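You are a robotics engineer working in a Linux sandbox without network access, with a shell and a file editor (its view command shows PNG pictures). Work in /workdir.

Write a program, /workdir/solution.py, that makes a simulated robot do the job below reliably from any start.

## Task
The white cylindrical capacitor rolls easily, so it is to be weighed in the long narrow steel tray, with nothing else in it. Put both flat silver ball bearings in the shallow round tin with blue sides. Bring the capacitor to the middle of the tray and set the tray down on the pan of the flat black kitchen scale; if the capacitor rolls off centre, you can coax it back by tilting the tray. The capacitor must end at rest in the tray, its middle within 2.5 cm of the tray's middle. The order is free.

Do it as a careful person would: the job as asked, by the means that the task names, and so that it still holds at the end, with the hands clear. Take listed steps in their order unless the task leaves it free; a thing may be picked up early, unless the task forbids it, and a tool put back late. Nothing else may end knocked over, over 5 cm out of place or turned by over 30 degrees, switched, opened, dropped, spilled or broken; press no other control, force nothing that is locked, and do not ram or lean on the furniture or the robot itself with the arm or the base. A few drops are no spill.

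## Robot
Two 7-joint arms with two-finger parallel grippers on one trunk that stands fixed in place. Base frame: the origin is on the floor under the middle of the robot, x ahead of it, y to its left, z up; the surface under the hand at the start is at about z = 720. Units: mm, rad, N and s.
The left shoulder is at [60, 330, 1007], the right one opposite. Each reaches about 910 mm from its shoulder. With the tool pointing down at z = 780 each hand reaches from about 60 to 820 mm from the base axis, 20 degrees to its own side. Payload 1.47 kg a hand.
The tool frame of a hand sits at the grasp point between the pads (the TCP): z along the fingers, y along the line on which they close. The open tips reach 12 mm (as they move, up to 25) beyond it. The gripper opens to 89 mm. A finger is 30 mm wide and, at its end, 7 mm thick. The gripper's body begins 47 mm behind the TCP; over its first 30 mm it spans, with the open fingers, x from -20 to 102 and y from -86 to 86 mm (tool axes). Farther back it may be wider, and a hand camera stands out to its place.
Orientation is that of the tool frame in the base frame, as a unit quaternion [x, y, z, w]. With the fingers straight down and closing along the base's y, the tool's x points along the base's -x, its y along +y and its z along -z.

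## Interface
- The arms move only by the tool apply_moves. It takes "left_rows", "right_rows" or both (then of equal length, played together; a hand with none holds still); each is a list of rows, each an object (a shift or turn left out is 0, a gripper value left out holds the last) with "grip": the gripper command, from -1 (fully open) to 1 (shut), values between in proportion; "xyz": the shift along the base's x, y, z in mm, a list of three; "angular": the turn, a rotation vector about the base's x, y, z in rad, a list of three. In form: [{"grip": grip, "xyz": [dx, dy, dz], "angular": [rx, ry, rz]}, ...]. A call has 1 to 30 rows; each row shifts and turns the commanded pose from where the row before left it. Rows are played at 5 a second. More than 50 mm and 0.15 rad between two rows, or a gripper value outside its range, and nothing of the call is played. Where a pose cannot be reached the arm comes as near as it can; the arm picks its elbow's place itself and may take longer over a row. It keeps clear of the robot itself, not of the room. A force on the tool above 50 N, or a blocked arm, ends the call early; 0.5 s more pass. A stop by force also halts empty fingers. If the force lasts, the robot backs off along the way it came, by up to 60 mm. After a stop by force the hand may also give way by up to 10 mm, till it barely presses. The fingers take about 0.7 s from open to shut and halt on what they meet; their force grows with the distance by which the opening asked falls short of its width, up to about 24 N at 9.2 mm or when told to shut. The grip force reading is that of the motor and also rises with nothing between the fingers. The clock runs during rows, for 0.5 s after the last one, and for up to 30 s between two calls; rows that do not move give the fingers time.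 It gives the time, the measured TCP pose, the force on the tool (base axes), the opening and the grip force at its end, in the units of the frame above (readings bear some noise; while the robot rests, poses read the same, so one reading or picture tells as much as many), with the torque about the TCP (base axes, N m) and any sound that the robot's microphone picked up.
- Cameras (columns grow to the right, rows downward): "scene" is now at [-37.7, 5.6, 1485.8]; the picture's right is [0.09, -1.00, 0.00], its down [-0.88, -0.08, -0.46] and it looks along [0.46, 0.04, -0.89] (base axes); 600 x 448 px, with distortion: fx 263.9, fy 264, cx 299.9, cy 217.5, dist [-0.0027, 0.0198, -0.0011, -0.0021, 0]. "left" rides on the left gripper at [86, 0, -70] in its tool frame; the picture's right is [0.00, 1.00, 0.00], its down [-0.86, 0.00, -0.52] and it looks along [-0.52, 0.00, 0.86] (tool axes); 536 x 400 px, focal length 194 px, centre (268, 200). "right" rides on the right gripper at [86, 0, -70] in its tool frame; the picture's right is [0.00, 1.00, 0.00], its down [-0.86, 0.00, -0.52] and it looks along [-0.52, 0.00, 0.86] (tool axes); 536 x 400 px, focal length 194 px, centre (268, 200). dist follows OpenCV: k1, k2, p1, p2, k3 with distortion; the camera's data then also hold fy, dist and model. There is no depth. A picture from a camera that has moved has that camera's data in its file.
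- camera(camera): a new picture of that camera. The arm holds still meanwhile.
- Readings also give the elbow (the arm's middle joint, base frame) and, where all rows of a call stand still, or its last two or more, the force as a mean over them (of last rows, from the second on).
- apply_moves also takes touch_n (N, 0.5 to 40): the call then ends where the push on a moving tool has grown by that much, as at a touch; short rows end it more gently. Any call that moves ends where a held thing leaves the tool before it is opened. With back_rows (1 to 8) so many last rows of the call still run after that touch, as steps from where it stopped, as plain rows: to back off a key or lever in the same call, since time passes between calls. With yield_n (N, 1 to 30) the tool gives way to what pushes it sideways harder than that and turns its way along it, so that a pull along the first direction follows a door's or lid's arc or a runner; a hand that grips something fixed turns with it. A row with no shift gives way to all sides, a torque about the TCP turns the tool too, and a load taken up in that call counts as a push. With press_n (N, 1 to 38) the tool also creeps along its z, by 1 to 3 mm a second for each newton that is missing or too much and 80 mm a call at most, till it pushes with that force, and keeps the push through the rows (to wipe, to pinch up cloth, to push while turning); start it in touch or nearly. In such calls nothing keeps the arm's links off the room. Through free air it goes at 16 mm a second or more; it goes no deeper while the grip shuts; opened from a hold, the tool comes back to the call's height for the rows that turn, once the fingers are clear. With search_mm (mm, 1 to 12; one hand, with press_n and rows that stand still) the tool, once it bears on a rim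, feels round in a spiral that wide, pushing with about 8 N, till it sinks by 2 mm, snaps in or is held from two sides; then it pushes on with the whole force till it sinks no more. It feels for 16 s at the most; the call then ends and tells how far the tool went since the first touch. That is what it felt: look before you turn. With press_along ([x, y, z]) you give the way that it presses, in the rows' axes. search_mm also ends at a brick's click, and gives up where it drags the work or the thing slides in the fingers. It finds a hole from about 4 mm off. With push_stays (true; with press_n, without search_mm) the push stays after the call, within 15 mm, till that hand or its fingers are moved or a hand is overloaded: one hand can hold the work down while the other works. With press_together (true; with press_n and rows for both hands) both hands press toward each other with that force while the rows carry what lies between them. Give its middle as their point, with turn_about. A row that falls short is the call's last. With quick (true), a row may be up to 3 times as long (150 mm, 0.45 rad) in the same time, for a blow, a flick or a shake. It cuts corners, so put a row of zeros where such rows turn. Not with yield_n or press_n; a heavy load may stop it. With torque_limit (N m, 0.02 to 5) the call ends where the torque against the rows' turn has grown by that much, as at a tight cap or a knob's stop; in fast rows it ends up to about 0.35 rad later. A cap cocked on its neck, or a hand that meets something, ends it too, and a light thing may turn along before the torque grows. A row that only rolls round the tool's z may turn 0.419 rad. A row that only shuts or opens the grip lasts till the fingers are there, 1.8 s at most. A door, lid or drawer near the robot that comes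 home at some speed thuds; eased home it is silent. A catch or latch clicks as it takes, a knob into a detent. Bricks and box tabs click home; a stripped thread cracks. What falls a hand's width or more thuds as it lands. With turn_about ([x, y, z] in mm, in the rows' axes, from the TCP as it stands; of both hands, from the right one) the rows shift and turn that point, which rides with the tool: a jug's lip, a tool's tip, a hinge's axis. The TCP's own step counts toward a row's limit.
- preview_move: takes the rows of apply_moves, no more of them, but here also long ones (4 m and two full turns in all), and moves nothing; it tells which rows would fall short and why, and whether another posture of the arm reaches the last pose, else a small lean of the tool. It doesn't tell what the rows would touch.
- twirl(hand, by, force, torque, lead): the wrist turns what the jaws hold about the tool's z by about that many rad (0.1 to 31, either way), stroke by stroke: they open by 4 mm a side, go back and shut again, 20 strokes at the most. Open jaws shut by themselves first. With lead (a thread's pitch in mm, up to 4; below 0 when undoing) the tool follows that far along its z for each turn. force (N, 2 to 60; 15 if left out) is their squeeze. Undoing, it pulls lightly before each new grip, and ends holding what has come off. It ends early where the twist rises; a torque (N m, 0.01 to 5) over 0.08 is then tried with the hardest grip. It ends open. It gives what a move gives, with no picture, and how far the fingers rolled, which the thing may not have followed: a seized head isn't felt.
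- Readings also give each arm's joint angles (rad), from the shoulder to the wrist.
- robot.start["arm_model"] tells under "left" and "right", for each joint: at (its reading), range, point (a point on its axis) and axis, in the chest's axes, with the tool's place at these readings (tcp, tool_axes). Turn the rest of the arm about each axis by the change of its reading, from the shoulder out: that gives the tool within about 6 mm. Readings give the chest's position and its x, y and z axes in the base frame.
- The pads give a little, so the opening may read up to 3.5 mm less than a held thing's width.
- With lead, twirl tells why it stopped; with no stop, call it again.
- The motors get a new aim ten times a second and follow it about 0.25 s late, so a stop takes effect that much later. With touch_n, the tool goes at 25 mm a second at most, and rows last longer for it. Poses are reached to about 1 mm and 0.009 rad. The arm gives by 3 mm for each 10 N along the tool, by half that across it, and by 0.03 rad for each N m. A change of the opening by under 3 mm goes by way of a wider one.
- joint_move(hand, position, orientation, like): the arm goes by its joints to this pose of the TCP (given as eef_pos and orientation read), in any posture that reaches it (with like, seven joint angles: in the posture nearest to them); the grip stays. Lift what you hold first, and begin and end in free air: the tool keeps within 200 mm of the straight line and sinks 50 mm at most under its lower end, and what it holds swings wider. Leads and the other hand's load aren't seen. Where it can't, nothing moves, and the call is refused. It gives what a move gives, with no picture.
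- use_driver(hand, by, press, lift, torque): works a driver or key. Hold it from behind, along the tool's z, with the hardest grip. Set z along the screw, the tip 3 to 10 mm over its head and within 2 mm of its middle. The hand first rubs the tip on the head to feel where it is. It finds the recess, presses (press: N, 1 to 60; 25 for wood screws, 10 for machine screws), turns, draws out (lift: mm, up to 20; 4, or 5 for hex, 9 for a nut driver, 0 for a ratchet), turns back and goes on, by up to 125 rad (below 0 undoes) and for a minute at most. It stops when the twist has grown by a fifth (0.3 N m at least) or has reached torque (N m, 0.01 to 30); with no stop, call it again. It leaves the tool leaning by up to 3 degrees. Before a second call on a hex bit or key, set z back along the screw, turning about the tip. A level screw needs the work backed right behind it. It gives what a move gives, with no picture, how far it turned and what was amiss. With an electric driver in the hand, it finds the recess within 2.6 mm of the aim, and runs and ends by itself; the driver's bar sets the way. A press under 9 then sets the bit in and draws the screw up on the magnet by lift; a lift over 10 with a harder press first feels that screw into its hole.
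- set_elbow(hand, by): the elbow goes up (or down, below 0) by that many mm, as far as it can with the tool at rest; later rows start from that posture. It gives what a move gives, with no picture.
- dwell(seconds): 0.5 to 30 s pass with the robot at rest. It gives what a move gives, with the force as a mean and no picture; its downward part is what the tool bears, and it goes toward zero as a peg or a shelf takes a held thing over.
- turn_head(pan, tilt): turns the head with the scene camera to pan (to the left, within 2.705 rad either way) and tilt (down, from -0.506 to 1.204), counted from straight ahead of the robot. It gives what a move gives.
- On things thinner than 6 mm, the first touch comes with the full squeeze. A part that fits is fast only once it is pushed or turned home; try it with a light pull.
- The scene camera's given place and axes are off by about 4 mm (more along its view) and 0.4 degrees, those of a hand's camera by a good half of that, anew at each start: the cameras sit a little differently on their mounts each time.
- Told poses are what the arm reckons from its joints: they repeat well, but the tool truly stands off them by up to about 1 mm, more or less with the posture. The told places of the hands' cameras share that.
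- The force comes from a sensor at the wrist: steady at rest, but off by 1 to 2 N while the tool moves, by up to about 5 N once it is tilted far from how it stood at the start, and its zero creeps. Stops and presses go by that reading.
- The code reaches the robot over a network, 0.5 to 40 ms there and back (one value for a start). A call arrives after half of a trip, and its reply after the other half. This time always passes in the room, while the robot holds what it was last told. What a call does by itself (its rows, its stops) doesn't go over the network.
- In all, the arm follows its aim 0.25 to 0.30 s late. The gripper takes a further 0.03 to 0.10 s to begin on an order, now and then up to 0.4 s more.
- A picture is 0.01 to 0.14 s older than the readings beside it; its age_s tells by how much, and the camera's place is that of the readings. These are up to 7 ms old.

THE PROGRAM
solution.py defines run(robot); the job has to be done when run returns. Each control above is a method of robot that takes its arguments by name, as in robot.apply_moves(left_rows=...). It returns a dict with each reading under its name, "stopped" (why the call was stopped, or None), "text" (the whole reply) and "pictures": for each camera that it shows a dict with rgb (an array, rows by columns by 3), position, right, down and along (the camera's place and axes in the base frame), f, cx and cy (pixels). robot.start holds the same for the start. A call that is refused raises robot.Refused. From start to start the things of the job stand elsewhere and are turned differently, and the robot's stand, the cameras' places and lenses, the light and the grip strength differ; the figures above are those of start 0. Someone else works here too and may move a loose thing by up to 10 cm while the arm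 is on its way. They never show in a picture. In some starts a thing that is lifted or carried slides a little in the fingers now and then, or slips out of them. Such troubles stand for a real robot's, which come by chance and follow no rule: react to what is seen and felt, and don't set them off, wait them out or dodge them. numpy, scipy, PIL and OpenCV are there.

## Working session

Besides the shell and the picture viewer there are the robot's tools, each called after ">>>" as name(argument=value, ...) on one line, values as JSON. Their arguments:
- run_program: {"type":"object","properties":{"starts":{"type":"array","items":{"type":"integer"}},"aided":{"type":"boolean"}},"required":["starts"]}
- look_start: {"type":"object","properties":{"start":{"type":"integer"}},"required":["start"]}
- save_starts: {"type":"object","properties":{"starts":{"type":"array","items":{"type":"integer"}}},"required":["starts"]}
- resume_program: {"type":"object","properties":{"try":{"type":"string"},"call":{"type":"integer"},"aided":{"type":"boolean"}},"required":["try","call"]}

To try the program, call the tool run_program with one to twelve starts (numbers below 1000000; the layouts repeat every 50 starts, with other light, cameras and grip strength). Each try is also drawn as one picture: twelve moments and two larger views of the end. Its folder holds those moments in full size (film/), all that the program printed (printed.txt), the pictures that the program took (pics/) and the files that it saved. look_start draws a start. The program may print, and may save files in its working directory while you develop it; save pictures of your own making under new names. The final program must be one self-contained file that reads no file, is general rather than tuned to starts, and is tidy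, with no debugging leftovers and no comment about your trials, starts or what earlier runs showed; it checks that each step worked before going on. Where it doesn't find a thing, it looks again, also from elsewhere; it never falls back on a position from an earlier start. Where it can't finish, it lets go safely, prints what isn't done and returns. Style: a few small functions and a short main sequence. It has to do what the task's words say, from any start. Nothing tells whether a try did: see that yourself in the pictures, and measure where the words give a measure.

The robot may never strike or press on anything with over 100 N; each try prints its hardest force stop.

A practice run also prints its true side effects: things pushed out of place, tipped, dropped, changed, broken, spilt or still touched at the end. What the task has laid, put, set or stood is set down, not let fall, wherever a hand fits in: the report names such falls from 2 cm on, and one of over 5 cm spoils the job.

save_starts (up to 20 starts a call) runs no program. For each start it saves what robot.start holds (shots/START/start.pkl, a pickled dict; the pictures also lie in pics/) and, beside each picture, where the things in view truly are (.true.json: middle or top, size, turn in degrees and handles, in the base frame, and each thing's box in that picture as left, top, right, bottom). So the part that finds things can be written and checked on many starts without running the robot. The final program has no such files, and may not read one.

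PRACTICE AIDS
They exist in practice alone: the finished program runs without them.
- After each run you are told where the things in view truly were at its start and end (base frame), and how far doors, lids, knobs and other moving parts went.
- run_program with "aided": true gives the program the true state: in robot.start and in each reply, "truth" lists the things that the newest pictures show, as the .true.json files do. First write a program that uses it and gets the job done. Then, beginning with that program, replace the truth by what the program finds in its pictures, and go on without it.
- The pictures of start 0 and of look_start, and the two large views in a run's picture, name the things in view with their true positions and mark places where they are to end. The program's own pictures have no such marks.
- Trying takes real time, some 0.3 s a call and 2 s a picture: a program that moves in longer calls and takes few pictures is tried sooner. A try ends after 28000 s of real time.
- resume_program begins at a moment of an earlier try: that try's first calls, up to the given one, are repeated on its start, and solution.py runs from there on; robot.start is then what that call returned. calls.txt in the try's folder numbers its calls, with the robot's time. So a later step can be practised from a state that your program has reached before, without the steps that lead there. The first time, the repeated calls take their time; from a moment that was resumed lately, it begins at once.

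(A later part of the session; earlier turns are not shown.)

```bash
cd /workdir; ls; wc -l final.py; awk 'length>120' final.py; cat final.py
```

```text
a1.py
a1lib.py
a2.py
base.py
cal.pkl
crop.py
data.py
dbg.py
ds.py
e1.py
e10.py
e11.py
e12.py
e13.py
e14.py
e15.py
e2.py
e3.py
e4.py
e5.py
e6.py
e7.py
e8.py
e9.py
ev.py
ev2.py
ev3.py
ev4.py
ev5.py
ev6.py
fake.py
final.py
final_v2.py
final_v3.py
final_v4.py
final_v5.py
final_v6.py
kin.py
mont.py
p1.py
pics
r1.py
r2.py
r3.py
r4.py
r5.py
r6.py
r7.pkl
r7.py
r8.py
rep.py
runs
sh.py
shots
solution.py
start0
t.py
tmp.py
truth.py
v
731 final.py
"""Put both ball bearings in the tin, and stand the tray on the scale with the capacitor in its middle.

Lengths are in mm, angles in degrees. A thing's pose is [x, y, height of its support, yaw]. A hand is placed by
its fingertips and by (heading, lean, roll): its camera lies toward the heading and its fingers lean that way.
"""
from collections import namedtuple
from contextlib import suppress
from itertools import product

import cv2
import numpy as np
from scipy.optimize import least_squares
from scipy.spatial.transform import Rotation

TABLE, PAN, CLEAR = 720.0, 738.0, 815.0  # heights: table top, scale pan, free air
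TIP, HOVER = 25.0, 75.0                  # from the TCP to the fingertips; from a grasp back to its last look
ROUNDS, ATTEMPTS = 3, 10                 # times through the job; goes at one step in a round
ELBOW_UP = [0, 0.5, 0, 1.5, 0, 1.0, 0]   # joint angles, rad
FINGERS_DOWN = Rotation.from_euler("x", np.pi)
UP, LIFT = np.array([0, 0, 1.0]), np.array([0, 0, 1.0, 0])
# Spots from which the hand cameras cover the table.
SCAN = [(740, 50), (700, -220), (520, 120), (720, 230), (480, -120), (480, 330), (680, -420)]


class Trouble(Exception):
    """A step went wrong; the hands let go and it is tried afresh."""


# ---------------------------------------------------------------- geometry

def way(angle):
    return np.array([np.cos(np.radians(angle)), np.sin(np.radians(angle)), 0.0])


def azimuth(a, b):
    return np.degrees(np.arctan2(b[1] - a[1], b[0] - a[0]))


def nearest(angle, to, period=360):
    return to + (angle - to + period / 2) % period - period / 2


def gap(a, b):
    return np.hypot(a[0] - b[0], a[1] - b[1])


def at(point, *rest):
    return np.array([point[0], point[1], *rest], float)


def local(points, pose):
    """Coordinates along and across a thing."""
    return (points[..., :2] - pose[:2]) @ way(pose[3])[:2], (points[..., :2] - pose[:2]) @ way(pose[3] + 90)[:2]


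def outside(u, v, a, b, r=0):
    """Signed distance from a rectangle with half sides a, b and corner radius r."""
    du, dv = abs(u) - a + r, abs(v) - b + r
    return np.hypot(np.maximum(du, 0), np.maximum(dv, 0)) + np.minimum(np.maximum(du, dv), 0) - r


def attitude(angles):
    heading, lean, roll = angles
    return Rotation.from_euler("ZXY", [heading, roll, -lean], degrees=True) * FINGERS_DOWN


# ---------------------------------------------------------------- seeing

def line(distance, width=1.0):
    return np.exp(-(distance / width) ** 2 / 2)


def patch(*box):
    return np.clip(0.5 - outside(*box), 0, 1)


# How a thing looks from above: bright and dark marks by height over its support; u runs along it, v across.
# The tray has a tall wall at its -u end and only a low lip at the other; the scale's origin is its pan's middle.
Looks = namedtuple("Looks", "radius grain contrast yaw_step least_score marks")
LOOKS = {
    "tray": Looks(145, 2.5, 0.06, 2, 0.35, {
        14: lambda u, v: line(abs(v) - 44) * (abs(u) < 130) + line(u + 129) * (abs(v) < 44),
        8: lambda u, v: -line(u + 128, 1.5) * (abs(v) < 43),
        4: lambda u, v: line(u - 129) * (abs(v) < 43)}),
    "scale": Looks(155, 4, 0.1, 5, 0.32, {
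        18: lambda u, v: (patch(u - 104, v, 12.5, 31) + patch(u + 72, v, 3, 22) + patch(u - 106, v - 55, 7, 7, 7)
                          - 0.3 * patch(u - 18, v, 109, 85, 18))}),
    "tin": Looks(47, 2.5, 0.06, 0, 0.38, {22: lambda u, v: line(np.hypot(u, v) - 40.2)}),
    "bearing": Looks(22, 2.5, 0.08, 0, 0.42, {
        13: lambda u, v: line(np.hypot(u, v) - 16, 1.3) + line(np.hypot(u, v) - 9, 1.3)}),
    "capacitor": Looks(45, 4, 0.1, 4, 0.42, {14.5: lambda u, v: patch(u, v, 27, 12.5, 3)}),
}
OUTLINES = {"tray": (129, 44), "scale": (127, 85), "tin": (40, 40, 40), "bearing": (17, 17, 17), "capacitor": (30, 12)}


def top_view(pic, centre, half, res=1.0):
    """The level square round `centre` as from straight above, and which of its pixels are in sight."""
    rows, cols = np.indices(pic["rgb"].shape[:2])
    aside, finger = abs(cols - pic["cx"]), 0.8 * pic["opening"]
    gripper = (rows > 338) | (rows > 212) & (aside > finger - 8) & (aside < finger + 0.65 * (rows - 182))
    lens = np.array([[pic["f"], 0, pic["cx"]], [0, pic["f"], pic["cy"]], [0, 0, 1]])
    plane = np.c_[[res, 0, 0], [0, res, 0], centre - [half * res, half * res, 0] - pic["position"]]
    warp, size = lens @ pic["axes"] @ plane, (2 * half + 1, 2 * half + 1)
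    rgb = cv2.warpPerspective(np.float32(pic["rgb"]), warp, size, borderMode=cv2.BORDER_REPLICATE,
                              flags=cv2.WARP_INVERSE_MAP | cv2.INTER_LINEAR)
    return rgb, cv2.warpPerspective(np.uint8(~gripper), warp, size, flags=cv2.WARP_INVERSE_MAP) > 0


def relief(image, grain):
    image = np.float32(image)
    return cv2.GaussianBlur(image, (0, 0), 0.6) - cv2.GaussianBlur(image, (0, 0), grain)


def match(pic, looks, near, reach, turns, res=0.5, count=1):
    """The best (score, pose) of a thing's marks, up to `reach` from the pose `near` and turned by one of `turns`."""
    half, steps = int(looks.radius / res), int(reach / res)
    grid = np.dstack(np.meshgrid(*[np.arange(-half, half + 1) * res] * 2))
    scores, weights = np.zeros((len(turns), 2 * steps + 1, 2 * steps + 1), np.float32), np.zeros(len(turns))
    for height, marks in looks.marks.items():
        rgb, seen = top_view(pic, at(near, near[2] + height), half + steps, res)
        image = seen * np.tanh(relief(np.log(rgb.mean(2) + 15), looks.grain / res) / looks.contrast)
        for i, turn in enumerate(turns):
            pattern = relief(marks(*local(grid, at((0, 0), 0, near[3] + turn))), looks.grain / res)
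            scores[i] += cv2.matchTemplate(image, pattern, cv2.TM_CCORR)
            weights[i] += abs(pattern).sum()
    scores /= weights[:, None, None]
    best, found = scores.max(0), []
    for _ in range(count):
        _, score, _, (col, row) = cv2.minMaxLoc(best)
        found.append((score, near + [res * (col - steps), res * (row - steps), 0, turns[scores[:, row, col].argmax()]]))
        cv2.circle(best, (col, row), int(20 / res), -1, -1)
    return found


def white_rods(pic, near, reach):
    """Poses of the white blobs that have the capacitor's size at several levels of brightness."""
    half = int(reach + 45)
    rgb, seen = top_view(pic, at(near, near[2] + 14.5), half)
    white, rods = np.where(seen, cv2.medianBlur(rgb.min(2), 5), 255), []
    for level in np.geomspace(60, 245, 24):
        blobs = cv2.morphologyEx(np.uint8(white > level), cv2.MORPH_OPEN, np.ones((7, 7), np.uint8))
        for outline in cv2.findContours(blobs, cv2.RETR_EXTERNAL, cv2.CHAIN_APPROX_SIMPLE)[0]:
            middle, (a, b), yaw = cv2.minAreaRect(outline)
            if 45 < max(a, b) < 75 and 12 < min(a, b) < 36 and cv2.contourArea(outline) > 0.72 * a * b:
                rods.append(at(near[:2] + middle - half, near[2], yaw + 90 * (b > a)))
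    groups = [[other for other in rods if gap(other, rod) < 10] for rod in rods]
    return np.unique([group[1] for group in groups if len(group) > 2], axis=0)


def blueness(rgb):
    return (rgb[..., 2] - rgb[..., 0]) / (rgb[..., 2] + rgb[..., 0] + 20)


def has_blue_side(pic, pose):
    """Whether a round wall there is bluer than the picture as a whole, which has the camera's colour cast too."""
    rgb, seen = top_view(pic, at(pose, TABLE + 11), 48)
    wall = abs(np.hypot(*np.mgrid[-48:49, -48:49]) - 41) < 7
    return np.sum(seen & wall & (blueness(rgb) > np.median(blueness(np.float32(pic["rgb"]))) + 0.12)) > 100


def find(pic, name, near, reach, swing=20, supports=None, ease=1.0):
    """Poses of the things of that name round the pose `near`, the most certain first."""
    looks, found = LOOKS[name], []
    turns = np.arange(-swing, swing + 1, looks.yaw_step) if looks.yaw_step else [0]
    fine = np.linspace(-0.75, 0.75, 7) * looks.yaw_step if looks.yaw_step else [0]
    res, count = (1.5, 1) if looks.yaw_step else (1.0, 4)
    for start in [at(near, support, near[3]) for support in ([near[2]] if supports is None else supports)]:
        if name == "capacitor":
            found += [match(pic, looks, rough, 5, fine)[0] for rough in white_rods(pic, start, reach)]
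        else:
            coarse = match(pic, looks, start, reach, turns, res, count)
            found += [match(pic, looks, rough, 3, fine)[0] for _, rough in coarse]
    return [pose for score, pose in sorted(found, key=lambda f: -f[0]) if score > ease * looks.least_score]


def remounted(pic, mount):
    """The picture with its camera shifted by mount[:3] and turned by mount[3:], in the camera's own axes."""
    turn = Rotation.from_rotvec(mount[3:], degrees=True).as_matrix()
    return dict(pic, position=pic["position"] + mount[:3] @ pic["axes"], axes=turn.T @ pic["axes"])


# ---------------------------------------------------------------- moving

class Hand:
    def __init__(self, robot, side, sign):
        self.robot, self.side, self.reply, self.mount = robot, side, robot.start, np.zeros(6)
        self.shoulder, self.rest = np.array([60, 330 * sign, 1007.0]), np.array([590, 400 * sign, 960.0])
        self.missed = []
        self.tip, self.angles = self.measured(-180 * sign)

    def read(self, name):
        return self.reply[f"{self.side}_{name}"]

    def measured(self, about):
        turn = Rotation.from_quat(self.read("orientation"))
        heading, roll, pitch = (turn * FINGERS_DOWN).as_euler("ZXY", degrees=True)
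        return self.read("eef_pos") + turn.apply([0, 0, TIP]), np.array([nearest(heading, about), -pitch, roll])

    def holds(self):
        return self.read("opening") > 1 and self.read("finger_force") > 8

    def outward(self, point):
        return azimuth(self.shoulder, point)

    def reaches(self, tip, angles):
        """Whether the arm is long enough for this, and the wrist has room to turn so."""
        axis = attitude(angles).apply(UP)
        wrist = tip - (247 + TIP) * axis - self.shoulder
        along = wrist @ axis
        return (np.hypot(np.sqrt(wrist @ wrist - along ** 2) - 76, along) < 635
                and abs(angles[0] - self.outward(tip)) < 140)

    def rows(self, path):
        """The rows of apply_moves for a list of (tip, angles)."""
        poses = [(tip - attitude(a).apply([0, 0, TIP]), attitude(a)) for tip, a in [(self.tip, self.angles)] + path]
        return [{"xyz": (q - p).tolist(), "angular": (after * before.inv()).as_rotvec().tolist()}
                for (p, before), (q, after) in zip(poses, poses[1:])]

    def settle(self, reply, tip, angles):
        """Takes in where the hand got to, so that the next rows make up for what it fell short."""
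        self.reply = reply
        got_tip, got_angles = self.measured((self.angles[0] + angles[0]) / 2)
        share = 1 if reply["stopped"] or np.linalg.norm(got_tip - tip) > 3 else 0.4
        self.tip, self.angles = tip + share * (got_tip - tip), angles + share * (got_angles - angles)

    def move(self, tip, angles=None, step=30, touch=None):
        angles = self.angles if angles is None else np.array(angles, float)
        count = int(max(np.linalg.norm(tip - self.tip) / step, abs(angles - self.angles).sum() / 6.5)) + 2
        path = zip(np.linspace(self.tip, tip, count), np.linspace(self.angles, angles, count))
        return play({self: list(path)[1:]}, touch)

    def rise(self):
        if self.tip[2] < CLEAR - 5:
            self.move(at(self.tip, CLEAR), step=15)

    def park(self):
        """Goes aside, by the joints for most of the way so that the elbow comes back on top."""
        if np.linalg.norm(self.tip - self.rest) > 10:
            self.rise()
            self.move(at(0.7 * self.tip + 0.3 * self.rest, max(self.tip[2], CLEAR + 90)))
            try:
                reply = self.robot.joint_move(hand=self.side, position=(self.rest + TIP * UP).tolist(),
                                              orientation=FINGERS_DOWN.as_quat().tolist(), like=ELBOW_UP)
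                self.settle(reply, self.rest, np.zeros(3))
            except self.robot.Refused:
                self.move(self.rest, (0, 0, 0))

    def travel(self, tip, angles):
        """Close to the trunk the shoulder swings round and would end at its stop, so such a posture is undone first."""
        _, raised, twisted, *_ = self.read("joint angles")
        if (raised < 0.1 or abs(twisted) > 0.9) and gap(tip, self.tip) > 100:
            self.park()
        self.rise()
        self.move(tip, angles)

    def look(self):
        pic = self.robot.camera(camera=self.side)["pictures"][self.side]
        axes = np.array([pic["right"], pic["down"], pic["along"]])
        return remounted(dict(pic, axes=axes, opening=self.read("opening")), self.mount)

    def view(self, spot, height, heading):
        """A picture from as nearly above the spot as the arm reaches."""
        angles, tip = (heading, 25, 0), at(spot, TABLE + height) - (55 + 0.15 * height) * way(heading)
        for _ in range(20):
            if not self.reaches(tip, angles):
                tip -= 15 * way(self.outward(tip))
        self.travel(tip, angles)
        return self.look()


def play(paths, touch=None):
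    """Leads each hand along its list of (tip, angles); tells whether a touch of `touch` N ended that."""
    robot, options = next(iter(paths)).robot, {"touch_n": touch} if touch else {}
    for first in range(0, max(map(len, paths.values())), 30):
        part = {hand: path[first:first + 30] for hand, path in paths.items()}
        reply = robot.apply_moves(**{f"{hand.side}_rows": hand.rows(path) for hand, path in part.items()}, **options)
        for hand, path in part.items():
            hand.settle(reply, *path[-1])
        if reply["stopped"] and "as much as was asked" in reply["stopped"]:
            return True
        if reply["stopped"]:
            raise Trouble(reply["stopped"])
    return False


def grip(hands, opening):
    row = {"grip": float(np.clip(1 - opening / 44.4, -1, 1))}
    reply = next(iter(hands)).robot.apply_moves(**{f"{hand.side}_rows": [row] for hand in hands})
    for hand in hands:
        hand.reply = reply


# ---------------------------------------------------------------- keeping track of the things

class Bench:
    def __init__(self, robot):
        self.robot, self.known, self.doubted, self.nudges = robot, {}, None, 0
        self.hands = self.left, self.right = Hand(robot, "left", 1), Hand(robot, "right", -1)

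    def make_way(self, *working):
        for hand in self.hands:
            if hand not in working:
                hand.park()
< truncated lines 366-487 >
...               options.append(grasp._replace(cost=cost + 10 * crowding(tip, facing, opening, obstacles)))
                break
    return min(options, key=lambda grasp: grasp.cost, default=None)


def best_plan(plans):
    feasible = [plan for plan in plans if all(plan.values())]
    return min(feasible, key=lambda plan: sum(grasp.cost for grasp in plan.values()), default=None)


def approach(bench, plan, name, pose, opening):
    """Brings the hands over the thing and looks again; a small thing's pose is better from there."""
    bench.make_way(*plan)
    grip(plan, opening)
    for hand, grasp in plan.items():
        hand.travel(*backed_off(*place(grasp, pose)))
    seen = bench.confirm(plan, name, pose)
    return pose if name == "tray" else seen


def seize(bench, plan, name, pose, pinch):
    """Feels down to the thing's floor, shuts the fingers, checks by its width what they hold, and gives its pose."""
    pose = approach(bench, plan, name, pose, pinch.opening)
    for hand, grasp in plan.items():
        tip, angles = place(grasp, pose)
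        hand.move(at(tip, min(hand.tip[2], tip[2] + 35)), angles, step=15)
        hand.move(tip - (pose[2] - TABLE + 12) * UP, angles, step=3, touch=3.5)
        hand.move(hand.tip + pinch.clearance * UP)
    grip(plan, 0)
    if not all(hand.holds() and abs(hand.read("opening") - pinch.width) < 4 for hand in plan):
        for hand, grasp in plan.items():
            hand.missed.append(place(grasp, pose))
        raise Trouble(f"the fingers shut on {[hand.read('opening') for hand in plan]} mm, not on {pinch.width}")
    return pose


def shift(plan, start, end, step=10, touch=None):
    """Carries the held thing between two poses: smoothly, or slowly until it touches."""
    lags = {hand: np.array([hand.tip, hand.angles]) - place(grasp, start) for hand, grasp in plan.items()}
    turn = abs(end[3] - start[3]) + max(abs(lag[1]).sum() for lag in lags.values())
    shares = np.linspace(0, 1, int(max(np.linalg.norm((end - start)[:3]) / step, turn / min(step / 2, 5))) + 4)[1:]
    shares = shares if touch else (1 - np.cos(np.pi * shares)) / 2
    paths = {hand: [tuple(place(plan[hand], start + s * (end - start)) + (1 - s) * lag) for s in shares]
             for hand, lag in lags.items()}
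    play(paths, touch)
    if not all(hand.holds() for hand in plan):
        raise Trouble("the fingers lost their hold")
    return end


def release(hands):
    grip(hands, max(hand.read("opening") for hand in hands) + 5.5)
    play({hand: [backed_off(hand.tip, hand.angles, by) for by in (2, 6, 12, 20, 30, 42, 55)] for hand in hands})


def set_down(plan, above, force):
    shift(plan, above, at(above, TABLE - 4, above[3]), step=2, touch=force)
    release(plan)


def lower(hand):
    """Lowers what the hand holds until it rests; a slip in the other hand may cut the first go short."""
    for _ in range(2):
        with suppress(Trouble):
            return hand.holds() and hand.move(at(hand.tip, TABLE), step=2, touch=4)


def let_go(bench):
    """Sets down whatever is still held, and gets the hands clear."""
    holding = [hand for hand in bench.hands if hand.holds()]
    for hand in holding:
        lower(hand)
    for hand in holding:
        with suppress(Trouble):
            release([hand])


# ---------------------------------------------------------------- the tray

def staging(bench):
    """A pose of the tray beside the scale, clear of the tin, in which both hands reach it well."""
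    tray, scale, tin = (bench.known[name] for name in ("tray", "scale", "tin"))
    poses = [at(scale[:2] + (x, 290), TABLE, nearest(scale[3] + 90, tray[3], 180)) for x in range(-20, 90, 10)]
    return next((pose for pose in poses if outside(*local(tin, pose), *OUTLINES["tray"]) > 60), poses[-1])


def slide_tray(bench, contents):
    """Draws the tray to its staging pose with one hand, by a long wall or, from far out, by the tall end wall."""
    tray, goal = bench.locate("tray"), staging(bench)
    spots = [(x, y, heading, abs(x) / 5 + gap(tray[:3] + y * way(tray[3] + 90), (0, 0)) / 10)
             for x in (-50, 0, 50) for y in (44, -44) for heading in (0, 180)]
    spots += [(-129, y, heading, 95 + abs(y) / 2) for y in (-15, 0, 15) for heading in (90, -90)]
    obstacles = contents + bench.obstacles("tin")
    plan = best_plan({hand: best_grasp(hand, spots, [tray, goal], WALL.opening, obstacles, range(-15, 16, 3))}
                     for hand in bench.hands)
    if not plan:
        raise Trouble("the tray is out of reach")
    seize(bench, plan, "tray", tray, WALL)
    bench.known["tray"] = goal
    (hand, grasp), = plan.items()
    height = tray[2] + hand.tip[2] - place(grasp, tray)[0][2]  # as felt, since it may lean on the scale
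    set_down(plan, shift(plan, at(tray, height, tray[3]), at(goal, height, goal[3]), step=7), 4)


def plan_carry(bench, tray, goal):
    """One hand pinches the tall end wall, the other a long wall near the open end, so that the tray stays level."""
    at_end, at_side = bench.hands[::-1] if way(tray[3])[1] > 0 else bench.hands
    ends = [(-129, y, heading, abs(y) / 2) for y in (-15, 0, 15) for heading in (90, -90)]
    sides = [(x, y, heading, (110 - x) / 5) for x in (70, 90, 110) for y in (44, -44) for heading in (0, 180)]
    obstacles = bench.obstacles("tin", "capacitor") + bench.obstacles("scale") * int(tray[2] == TABLE)
    return {hand: best_grasp(hand, spots, [tray, goal], WALL.opening, obstacles, (-3, 0, 3))
            for hand, spots in ((at_side, sides), (at_end, ends))}


def carry_tray(bench, tray, scale):
    """Lifts the tray across the pan with both hands; if that is awkward from where it lies, draws it nearer."""
    options = []
    for skew in (0, 10, 20):
        goal = at(scale, PAN, nearest(scale[3] + 90, tray[3], 180) + skew)
        if plan := best_plan([plan_carry(bench, tray, goal)]):
            options.append((max(grasp.cost for grasp in plan.values()) + skew / 2, goal, plan))
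    cost, goal, plan = min(options, key=lambda option: option[0], default=(np.inf, None, None))
    if not plan or cost > 30 and tray[2] == TABLE and gap(tray, staging(bench)) > 15:
        return slide_tray(bench, bench.obstacles("capacitor"))
    seize(bench, plan, "tray", tray, WALL)
    height = (tray[2] + PAN) / 2 + 24
    above = shift(plan, tray, at(tray, height, tray[3]), step=3.5)
    for stage in np.linspace(above, at(goal, height, goal[3]), int(gap(tray, goal) / 20) + 2)[1:]:
        above = bench.known["tray"] = shift(plan, above, stage, step=8)  # short, lest a lost end shove the scale
    set_down(plan, above, 5)


# ---------------------------------------------------------------- the bearings

OVER_TIN, UPPER_BEARING, LOWER_BEARING = TABLE + 55, TABLE + 17.5, TABLE + 8.5  # fingertip heights for a nudge


def nudge(bench, hand, toward, height):
    """Pushes a bearing against the tin's wall with the shut fingers, as two lie flat only wall to wall."""
    tin, direction = bench.known["tin"], way(toward)
    bench.nudges += 1
    bench.make_way(hand)
    grip([hand], 0)
    hand.travel(at(tin, OVER_TIN) - 18 * direction, (nearest(toward + 90, hand.outward(tin), 180), 0, 0))
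    if not hand.move(at(tin, height) - 18 * direction, step=4, touch=3):
        hand.move(at(tin, height) - 2.5 * direction, step=2)
        hand.move(at(tin, height + 2) - 9 * direction, step=3)
    hand.move(at(hand.tip, OVER_TIN), step=8)


def laying(hand, tin, inside):
    """The way across the tin to the other bearing's place, and the hand's heading: as nearly that way as it turns."""
    outward = hand.outward(tin)
    across = nearest(azimuth(tin, inside[0]), outward) if inside else outward + 80
    return across, np.clip(across, outward - 130, outward + 130)


def lay_in_tin(bench, plan, above, inside):
    """Looks at the tin once more, and sets the held bearing down in it, across from one that is `inside` already."""
    (hand, grasp), tin = *plan.items(), bench.known["tin"]
    across, heading = laying(hand, tin, inside)
    stops = [at(tin[:3] - 60 * way(facing), above[2], facing - grasp.angles[0])
             for facing in np.linspace(heading, hand.outward(tin), 14)]
    before = shift(plan, above, next((stop for stop in stops if hand.reaches(*place(grasp, stop))), stops[-1]), step=14)
    try:
        tin = bench.known["tin"] = bench.confirm(plan, "tin", tin)
    except Trouble:
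        shift(plan, before, above, step=14)  # to be let go where it lay, not on whatever is here now
        raise
    upright = np.minimum(grasp.angles, [np.inf, 9, 0])
    plan = {hand: Grasp(0, fingertips(0, 0, upright, 8, RING.opening), upright)}
    goal = at(tin[:3] - 11 * way(across), above[2], heading - grasp.angles[0])
    set_down(plan, shift(plan, before, goal, step=8), 2.5)
    if inside:
        nudge(bench, hand, across + 180, UPPER_BEARING)


def move_bearing(bench, tin, inside):
    """Takes one loose bearing to the tin; if it is out of reach, draws the tray nearer."""
    loose = bench.search("bearing", bench.locate("tray"), lambda pose: gap(pose, tin) > 26)
    contents = [("bearing", pose) for pose in loose] + bench.capacitor_in_view()
    obstacles = contents[1:] + bench.obstacles("tray", "tin", "scale")
    bearing, spots = at(loose[0], loose[0][2], 0), [(0, 0, heading, 0) for heading in range(0, 360, 15)]
    hands = [hand for hand in bench.hands
             if all(hand.reaches(at(tin, OVER_TIN), (laying(hand, tin, inside)[1], lean, 0)) for lean in (0, 12))]
    plan = best_plan({hand: best_grasp(hand, spots, [bearing], RING.opening, obstacles, edge=8)} for hand in hands)
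    if not plan:
        return slide_tray(bench, contents)
    bearing = seize(bench, plan, "bearing", bearing, RING)
    lay_in_tin(bench, plan, shift(plan, bearing, bearing + 31 * LIFT, step=6), inside)


# ---------------------------------------------------------------- the capacitor

def find_capacitor(bench):
    """The capacitor's pose; the scale's display is as pale and nearly as large, so it is left out."""
    scale = bench.known["scale"]
    display = scale + at(104 * way(scale[3]), 0, 0)
    return bench.search("capacitor", bench.known["tray"], lambda pose: outside(*local(pose, display), 15, 30) > 0)[0]


def plan_capacitor(bench, rod, goal, tray):
    """A plan and its pinch: by the capacitor's sides or, where a wall is in the way, by its ends."""
    walls = tray + at(60 * way(tray[3]), 0, 0) * (0 < local(rod, tray)[0] < 129)  # fingers pass over the low lip
    obstacles, options = [("tray", walls)] + bench.obstacles("tin"), []
    for (heading, cost, pinch), hand in product([(0, 0, ROD_SIDES), (90, 15, ROD_ENDS)], bench.hands):
        spots = [(*(by * way(heading))[:2], heading + flip, cost + abs(by)) for by in (-8, 0, 8) for flip in (0, 180)]
        if grasp := best_grasp(hand, spots, [rod, goal], pinch.opening, obstacles, range(-12, 13, 3)):
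            options.append((grasp.cost, ({hand: grasp}, pinch)))
    return min(options, key=lambda option: option[0], default=(0, None))[1]


def move_capacitor(bench, rod, tray):
    """Lays it lengthwise in the tray's middle or, if no hand reaches both places, down for the other hand."""
    in_tray = outside(*local(rod, tray), *OUTLINES["tray"]) < 0
    rod = at(rod, tray[2] if in_tray else TABLE, rod[3])
    for goal in [tray] + [staging(bench)] * int(tray[2] > TABLE):
        goal = at(goal, goal[2], nearest(goal[3], rod[3], 180))
        if choice := plan_capacitor(bench, rod, goal, tray):
            break
    else:
        return slide_tray(bench, bench.obstacles("capacitor"))
    plan, pinch = choice
    rod = seize(bench, plan, "capacitor", rod, pinch)
    height = tray[2] + 6 if in_tray and gap(goal, tray) < 1 else tray[2] + 24
    above = shift(plan, rod, at(rod, height, rod[3]), step=4)
    set_down(plan, shift(plan, above, at(goal, height, goal[3]), step=8), 2)


# ---------------------------------------------------------------- the job
# Each step looks first. It returns True if its goal holds; else it acts once and is called again.

def survey(bench):
    """Calibrates both hand cameras, finds the large things, and tells the tray's tall end from its open end."""
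    bench.make_way()
    marks = bench.search("bearing")[:2]
    for hand in bench.right, bench.left:
        bench.make_way(hand)
        pictures = calibrate(hand, marks)
    tray = bench.locate("tray")
    bench.known["tray"] = max(tray, tray + [0, 0, 0, 180], key=lambda pose: sum(
        match(pic, LOOKS["tray"], pose, 12, [-1, 0, 1])[0][0] for pic in pictures + [bench.picture]))
    bench.locate("tin")
    bench.locate("scale")
    return True


def bearings_in_tin(bench):
    tin = bench.locate("tin")
    inside, flat = ([pose for pose in find(bench.picture, "bearing", tin + 3 * LIFT, 24, ease=ease)
                     if gap(pose, tin) < 26] for ease in (0.7, 1.2))
    if len(inside) > 1:
        if len(flat) > 1 or bench.nudges > 3:
            return True
        nudge(bench, bench.left, azimuth(inside[0], tin), UPPER_BEARING)
    elif inside and gap(inside[0], tin) < 16 and bench.nudges < 3:
        nudge(bench, bench.left, azimuth(tin, inside[0]), LOWER_BEARING)
    else:
        move_bearing(bench, tin, inside)
    return False


def capacitor_in_middle(bench, within=12):
    tray = bench.locate("tray")
    rod = bench.known["capacitor"] = find_capacitor(bench)
    if gap(rod, tray) < within:
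        bench.robot.dwell(seconds=2)
        return gap(rod, find_capacitor(bench)) < 3
    move_capacitor(bench, rod, tray)
    return False


def tray_on_scale(bench):
    scale, tray = bench.locate("scale"), bench.locate("tray")
    if gap(tray, scale) < 15:
        return True
    ends = tray[:3] + np.outer([140, -140], way(tray[3]))
    if tray[2] < PAN and min(outside(*local(ends, scale), *OUTLINES["scale"])) < 0:  # it leans on the scale
        slide_tray(bench, bench.capacitor_in_view())
    elif capacitor_in_middle(bench, within=45):
        carry_tray(bench, bench.known["tray"], scale)
    return False


def work_on(bench, step):
    """Repeats a step until its goal holds; gives the number of the attempt that found it so, or else 0."""
    for attempt in range(1, ATTEMPTS + 1):
        try:
            if step(bench):
                return attempt
        except (Trouble, bench.robot.Refused) as trouble:
            print(f"{step.__name__}: {trouble}")
            let_go(bench)
    return 0


def run(robot):
    bench = Bench(robot)
    undone = steps = [bearings_in_tin, tray_on_scale, capacitor_in_middle]
    if work_on(bench, survey):
        for _ in range(ROUNDS):  # until a whole round finds nothing left to do
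            if not (undone := [step for step in steps if work_on(bench, step) != 1]):
                break
    with suppress(Trouble):
        bench.make_way()
    names = ", ".join(step.__name__.replace("_", " ") for step in undone)
    print(f"Not done, or not checked again: {names}." if undone else "Done.")
```

```bash
cd /workdir; sed -n 300,440p final.py; cat dbg.py | head -80; ls runs | tail -15
```

```text
    def make_way(self, *working):
        for hand in self.hands:
            if hand not in working:
                hand.park()

    def view(self, spot, height, heading=None):
        hand = self.left if spot[1] > -110 else self.right
        self.make_way(hand)
        outward = hand.outward(spot)
        self.picture = hand.view(spot, height, outward if heading is None else nearest(heading, outward, 180))
        return self.picture

    def search(self, name, near=None, fits=lambda pose: True):
        """Looks from above the pose `near`, then again from elsewhere, then all over the table."""
        supports = (TABLE, (TABLE + PAN) / 2, PAN) if name == "tray" else None
        yaw, swing = self.known.get(name, np.zeros(4))[3], 180 if name == "scale" else 90
        for height, turn in () if near is None else ((140, 90), (190, 50)):
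            pic = self.view(near, height, near[3] + turn if name in ("tray", "capacitor") else None)
            if found := list(filter(fits, find(pic, name, near, 140, supports=supports))):
                return found
        pictures, found = [], []
        for spot in SCAN:
            pictures.append(self.view(spot, 240))
            poses = find(self.picture, name, at(spot, TABLE, yaw), 260, swing, supports and supports[::2])
            found += filter(fits, poses)
            if sure := [pose for pose in found if name != "tin" or any(has_blue_side(pic, pose) for pic in pictures)]:
                return sure
        raise Trouble(f"the {name} is nowhere to be seen")

    def locate(self, name):
        """The thing's pose, from a picture that was taken above it."""
        for _ in range(4):
            before = self.known.get(name)
            pose = self.known[name] = self.search(name, before)[0]
            if before is not None and gap(pose, before) < 25:
                return pose
        raise Trouble(f"the {name} is not seen twice in one place")

    def confirm(self, hands, name, pose):
        """Checks from close by that the thing still lies there, unless a fresh search has just led back to it."""
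        seen = [other for hand in hands for other in find(hand.look(), name, pose, 25, 6, pose[2] + [0, -3, 3], 0.7)
                if gap(other, pose) < 7]
        if seen:
            return at(seen[0], *pose[2:])
        doubted, self.doubted = self.doubted, pose
        if doubted is None or gap(doubted, pose) > 4:
            raise Trouble(f"the {name} is no longer where it was")
        return pose

    def obstacles(self, *names):
        return [(name, self.known[name]) for name in names if name in self.known]

    def capacitor_in_view(self):
        return [("capacitor", pose) for pose in find(self.picture, "capacitor", self.known["tray"], 130)[:1]]


def calibrate(hand, marks):
    """Finds how the camera really sits, by making the bearings keep their places from view to view."""
    middle = np.mean(marks, axis=0)[:3]
    outward = hand.outward(middle)
    pictures = [hand.view(middle + aside * way(outward + 90), height, outward + turn)
                for aside, height, turn in ((0, 110, -85), (-130, 110, 0), (0, 230, 0), (130, 110, 0), (0, 110, 85))]
    sightings = [(i, pic, at(pose, TABLE + 13) - pic["position"]) for pic in pictures
                 for i, mark in enumerate(marks) for pose in find(pic, "bearing", mark, 14)[:1]]

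    def misfit(x):
        errors = [x[:3] / 4, x[3:6] / 0.5, x[6:] / 30]
        for i, pic, ray in sightings:
            true = remounted(pic, x[:6])
            ray = pic["axes"] @ ray @ true["axes"]
            spot = true["position"] + ray * (TABLE + 13 - true["position"][2]) / ray[2]
            errors.append(spot[:2] - marks[i][:2] - x[6 + 2 * i:8 + 2 * i])
        return np.concatenate(errors)

    hand.mount = hand.mount + least_squares(misfit, np.zeros(6 + 2 * len(marks)), loss="soft_l1").x[:6]
    return pictures


# ---------------------------------------------------------------- grasping

# A grasp in the thing's own frame. A plan is a dict that gives each hand that takes part its grasp.
Grasp = namedtuple("Grasp", "cost tip angles")
# How far the fingers open, the width that they shut on, and how high over the thing's floor they do so.
Pinch = namedtuple("Pinch", "opening width clearance")
WALL, RING, ROD_SIDES, ROD_ENDS = Pinch(20, 2.5, 1), Pinch(47, 34.5, 1), Pinch(40, 25, 1), Pinch(72, 52, 9)


def place(grasp, pose):
    tip = pose[:3] + Rotation.from_euler("z", pose[3], degrees=True).apply(grasp.tip)
    return tip, grasp.angles + [pose[3], 0, 0]


def backed_off(tip, angles, by=HOVER):
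    return tip - by * attitude(angles).apply(UP), angles


def fingertips(x, y, angles, edge, opening):
    """Where the tips go so that their lowest corner is on the thing's floor, up to `edge` short of (x, y)."""
    heading, lean, roll = angles
    corner = at((x, y), 3 + (opening / 2 + 7) * abs(way(roll)[1])) - min(edge, 15 - 0.3 * lean) * way(heading)
    return corner + attitude(angles).apply([15, 0, 0])


def crowding(tip, heading, opening, obstacles):
    """By how much the open fingers lack room, staying on the tip's side of each obstacle's outline."""
    outline = [(x, 3.5) for x in range(-15, 16, 5)] + [(-8, 10), (8, 10)]
    points = np.array([tip] + [tip + x * way(heading) + side * (opening / 2 + y) * way(heading + 90)
                               for x, y in outline for side in (1, -1)])
    rooms = [outside(*local(points, pose), *OUTLINES[name]) for name, pose in obstacles]
    return sum(max(0, 6 - min(np.sign(room[0]) * room[1:])) for room in rooms)


def best_grasp(hand, spots, poses, opening, obstacles, rolls=(0,), edge=15):
    """The least awkward grasp at one of the spots (x, y, heading, cost) that is in reach at all the poses."""
    options = []
    for (x, y, heading, cost), roll in product(spots, rolls):
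        heading = nearest(heading, hand.outward(poses[0]) - poses[0][3])
        for lean in range(0, 34, 3):
            angles = np.array([heading, lean, roll], float)
            grasp = Grasp(cost, fingertips(x, y, angles, edge, opening), angles)
            ends = [place(grasp, pose) for pose in poses]
            if all(hand.reaches(*end) and hand.reaches(*backed_off(*end)) for end in ends):
                tip, facing = ends[0][0], ends[0][1][0]
                cost += lean + 2 * abs(roll) + abs(facing - hand.outward(tip)) / 20
                cost += 20 * sum(gap(tip, old) < 15 and abs(facing - was[0]) < 20 for old, was in hand.missed)
                options.append(grasp._replace(cost=cost + 10 * crowding(tip, facing, opening, obstacles)))
                break
    return min(options, key=lambda grasp: grasp.cost, default=None)


def best_plan(plans):
    feasible = [plan for plan in plans if all(plan.values())]
    return min(feasible, key=lambda plan: sum(grasp.cost for grasp in plan.values()), default=None)


def approach(bench, plan, name, pose, opening):
    """Brings the hands over the thing and looks again; a small thing's pose is better from there."""
    bench.make_way(*plan)
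    grip(plan, opening)
    for hand, grasp in plan.items():
        hand.travel(*backed_off(*place(grasp, pose)))


# ======== practice only
import pickle, time, traceback
SHOTS, LAST = [], {}
def log(*a):
    with open("log.txt", "a") as f: print(*a, file=f)
def fmt(p): return "[" + ",".join(f"{x:.1f}".rstrip("0").rstrip(".") for x in p) + "]"
NAMES = {"shallow liner tin": "tin", "new fan capacitor": "capacitor", "steel iron tray": "tray", "kitchen scale pan": "scale", "ball bearing": "bearing"}
TRUE, SHOWN, TAG = {}, {}, ["start"]
def _look(self):
    rep = self.robot.camera(camera=self.side); pic = rep["pictures"][self.side]
    SHOTS.append(dict(pic, tag=TAG[-1], cam=self.side, truth=rep.get("truth"), opening=self.read("opening"), mount=self.mount, tip=self.tip, angles=self.angles))
    new = {}
    for t in rep.get("truth") or []:
        n = NAMES.get(t["name"])
        if n and ("centre" in t or n == "scale"): new.setdefault(n, []).append(np.array(t.get("centre", t.get("top")) + [t["yaw"] if n in ("tray", "capacitor") else 0, t.get("tilt", 0) if n != "capacitor" else 0]))
    ch = {k: v for k, v in new.items() if k not in SHOWN or len(v) == len(SHOWN[k]) and np.abs(np.array(v) - np.array(SHOWN[k])).max() > 2.5}
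    if ch: log("      true", len(SHOTS) - 1, {k: " ".join(map(fmt, v)) for k, v in ch.items()})
    SHOWN.update(ch); TRUE.update(new)
    axes = np.array([pic["right"], pic["down"], pic["along"]])
    return remounted(dict(pic, axes=axes, opening=self.read("opening")), self.mount)
Hand.look = _look
def err(name, pose):
    return f" err {min(gap(t, pose) for t in TRUE[name]):.1f}" if name in TRUE else ""
_search = Bench.search
def search(self, name, near=None, fits=lambda p: True):
    TAG.append("search " + name); n = len(SHOTS); r = _search(self, name, near, fits)
    log("    search", name, f"#{n}+{len(SHOTS) - n}", fmt(r[0]) + err(name, r[0])); return r
Bench.search = search
_confirm = Bench.confirm
def confirm(self, hand, name, pose):
    TAG.append("confirm " + name); r = _confirm(self, hand, name, pose)
    log("    confirm", name, f"#{len(SHOTS) - 1}", "UNSEEN" if r is pose else fmt(r) + err(name, r)); return r
Bench.confirm = confirm
_settle = Hand.settle
def settle(self, reply, tip, angles):
    _settle(self, reply, tip, angles)
    if not reply["stopped"] and np.linalg.norm(self.tip - tip) > 2.5: log("    SHORT", self.side, fmt(tip), fmt(angles), fmt(self.tip - tip), np.round(self.read("joint angles"), 1).tolist(), [l[-90:] for l in reply["text"].split("\n") if "out of reach" in l])
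Hand.settle = settle
def traced(name, before=None, after=None):
    f = globals()[name]
    def g(*a, **k):
        TAG.append(name)
        if before: log(before(*a, **k))
        try: r = f(*a, **k)
        except Exception as e:
            if name[0] != "_" and not getattr(e, "told", 0): log("  TROUBLE", name, repr(e)[:110]); e.told = 1
            raise
        if after: log(after(r, *a, **k))
        return r
    g.__name__ = name; globals()[name] = g
for n in ("survey", "bearings_in_tin", "tray_on_scale", "capacitor_in_middle", "slide_tray", "let_go"):
    traced(n, lambda b, *a, n=n, **k: f"{n} t={max(h.reply['time_s'] for h in b.hands):.0f}")
traced("nudge", lambda b, h, t, z: f"  nudge {h.side} {t:.0f} {z}")
traced("calibrate", None, lambda r, h, m: f"  mount {h.side} {np.round(h.mount, 2)}")
traced("seize", None, lambda pose, bench, plan, *w: "  seize " + "; ".join(f"{h.side} {fmt(g.tip.round())} {fmt(h.angles.round())} cost {g.cost:.0f} dz {h.tip[2] - place(g, pose)[0][2]:.1f} w {h.read('opening')} f {h.read('finger_force')} q {np.round(h.read('joint angles')[:3], 1).tolist()}" for h, g in plan.items()))
traced("release", lambda hs: "  release " + "; ".join(f"{h.side} {fmt(h.tip)} w {h.read('opening')} fz {h.read('wrist_force')[2]}" for h in hs))
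_run = run
def run(robot):
    t = time.process_time()
    try: _run(robot)
    finally:
        pickle.dump(SHOTS, open("shots.pkl", "wb")); log("cpu", round(time.process_time() - t), "pictures", len(SHOTS))
042_start40
042_start42
042_start47
043_start130
043_start131
043_start132
043_start135
043_start136
043_start137
043_start138
043_start139
043_start141
043_start145
043_start146
043_start148
```

```bash
cd /workdir; cat final.py dbg.py > solution.py; cat runs/043_start141/log.txt | sed -n 1,200p | cut -c1-220 | tail -50; ls runs/043_start141 runs/043_start141/film
```

```text
    search tin #28+1 [525,107.5,720,0] err 1.5
tray_on_scale t=218
    search scale #29+1 [702,-217.5,720,0] err 2.5
    search tray #30+1 [767,48.5,720,104] err 2.5
capacitor_in_middle t=230
    search tray #31+1 [767,48.5,720,104] err 2.5
    search capacitor #32+1 [731.7,142.8,720,103.7] err 2.0
    confirm capacitor #33 [731.9,143.6,720,103.7] err 2.8
  seize left [0,-4,7] [14,15,0] cost 31 dz -2.7 w 53.2 f 27.9 q [0.4, 0.9, -0.1]
  release left [771.1,49.7,725.7] w 52.8 fz 0.1
tray_on_scale t=262
      true 34 {'capacitor': '[768,49,735,104,0]', 'tray': '[808,-19,727,110,0]', 'scale': '[704,-230,738,0,0]'}
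    search scale #34+1 [704.5,-228,720,-7.5] err 2.1
    search tray #35+1 [808,-17.5,720,110] err 1.5
    search tray #36+1 [808,-17.5,720,110] err 1.5
capacitor_in_middle t=282
    search tray #37+1 [808,-17.5,720,110] err 1.5
    search capacitor #38+1 [768.6,50.9,720,103.4] err 2.0
    confirm capacitor #39 [769.5,48.2,720,103.4] err 1.7
  seize right [0,-6,10] [13,27,-0] cost 43 dz 1.5 w 52.1 f 27.5 q [0.6, 1.2, -0.1]
  release right [814,-14.8,731.2] w 52.1 fz 1.1
tray_on_scale t=318
      true 40 {'capacitor': '[798,-20,735,110,0]'}
    search scale #40+1 [704.5,-229,720,-7.5] err 1.1
    search tray #41+1 [808.5,-17,720,110] err 2.1
capacitor_in_middle t=329
    search tray #42+1 [808,-17.5,720,110] err 1.5
    search capacitor #43+1 [798.8,-18.6,720,109.5] err 1.6
    search capacitor #44+1 [799,-18.7,720,109.4] err 1.7
    confirm tray #46 [809,-17,720,110] err 2.2
  seize left [105,44,9] [-70,21,3] cost 29 dz -3.0 w 2.3 f 25.1 q [-0.0, 1.0, 0.5]; right [-129,-6,10] [20,27,-0] cost 27 dz 0.1 w 1.9 f 25.0 q [0.2, 1.3, -0.0]
  release left [674.9,-119.2,747.5] w 2.3 fz -2.5; right [693.3,-359.1,747.6] w 1.9 fz 0.5
tray_on_scale t=393
      true 47 {'capacitor': '[698,-227,753,82,0]', 'tray': '[704,-230,745,82,0]'}
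    search scale #47+1 [704.5,-229,720,-7.5] err 1.1
    search tray #48+1 [704.5,-230,738,82] err 0.5
capacitor_in_middle t=403
    search tray #49+1 [705,-229.5,738,82] err 1.1
    search capacitor #50+1 [699.3,-227.1,738,82.9] err 1.3
    search capacitor #51+1 [699.9,-227.1,738,82.9] err 1.9
bearings_in_tin t=413
    search tin #52+1 [525,108,720,0] err 2.0
tray_on_scale t=419
    search scale #53+1 [704,-229,720,-7.5] err 1.0
    search tray #54+1 [704.5,-230,738,82] err 0.5
capacitor_in_middle t=426
    search tray #55+1 [705,-230,738,82] err 1.0
    search capacitor #56+1 [699.9,-227.8,738,82.1] err 2.0
    search capacitor #57+1 [699.8,-227.3,738,83.1] err 1.8
cpu 63 pictures 58
runs/043_start141:
calls.txt
film
film.png
log.txt
pics
printed.txt
shots.pkl
solution.py

runs/043_start141/film:
00_0s.png
01_24s.png
02_48s.png
03_80s.png
04_104s.png
05_126s.png
06_158s.png
07_190s.png
08_238s.png
09_300s.png
10_358s.png
11_439s.png
```

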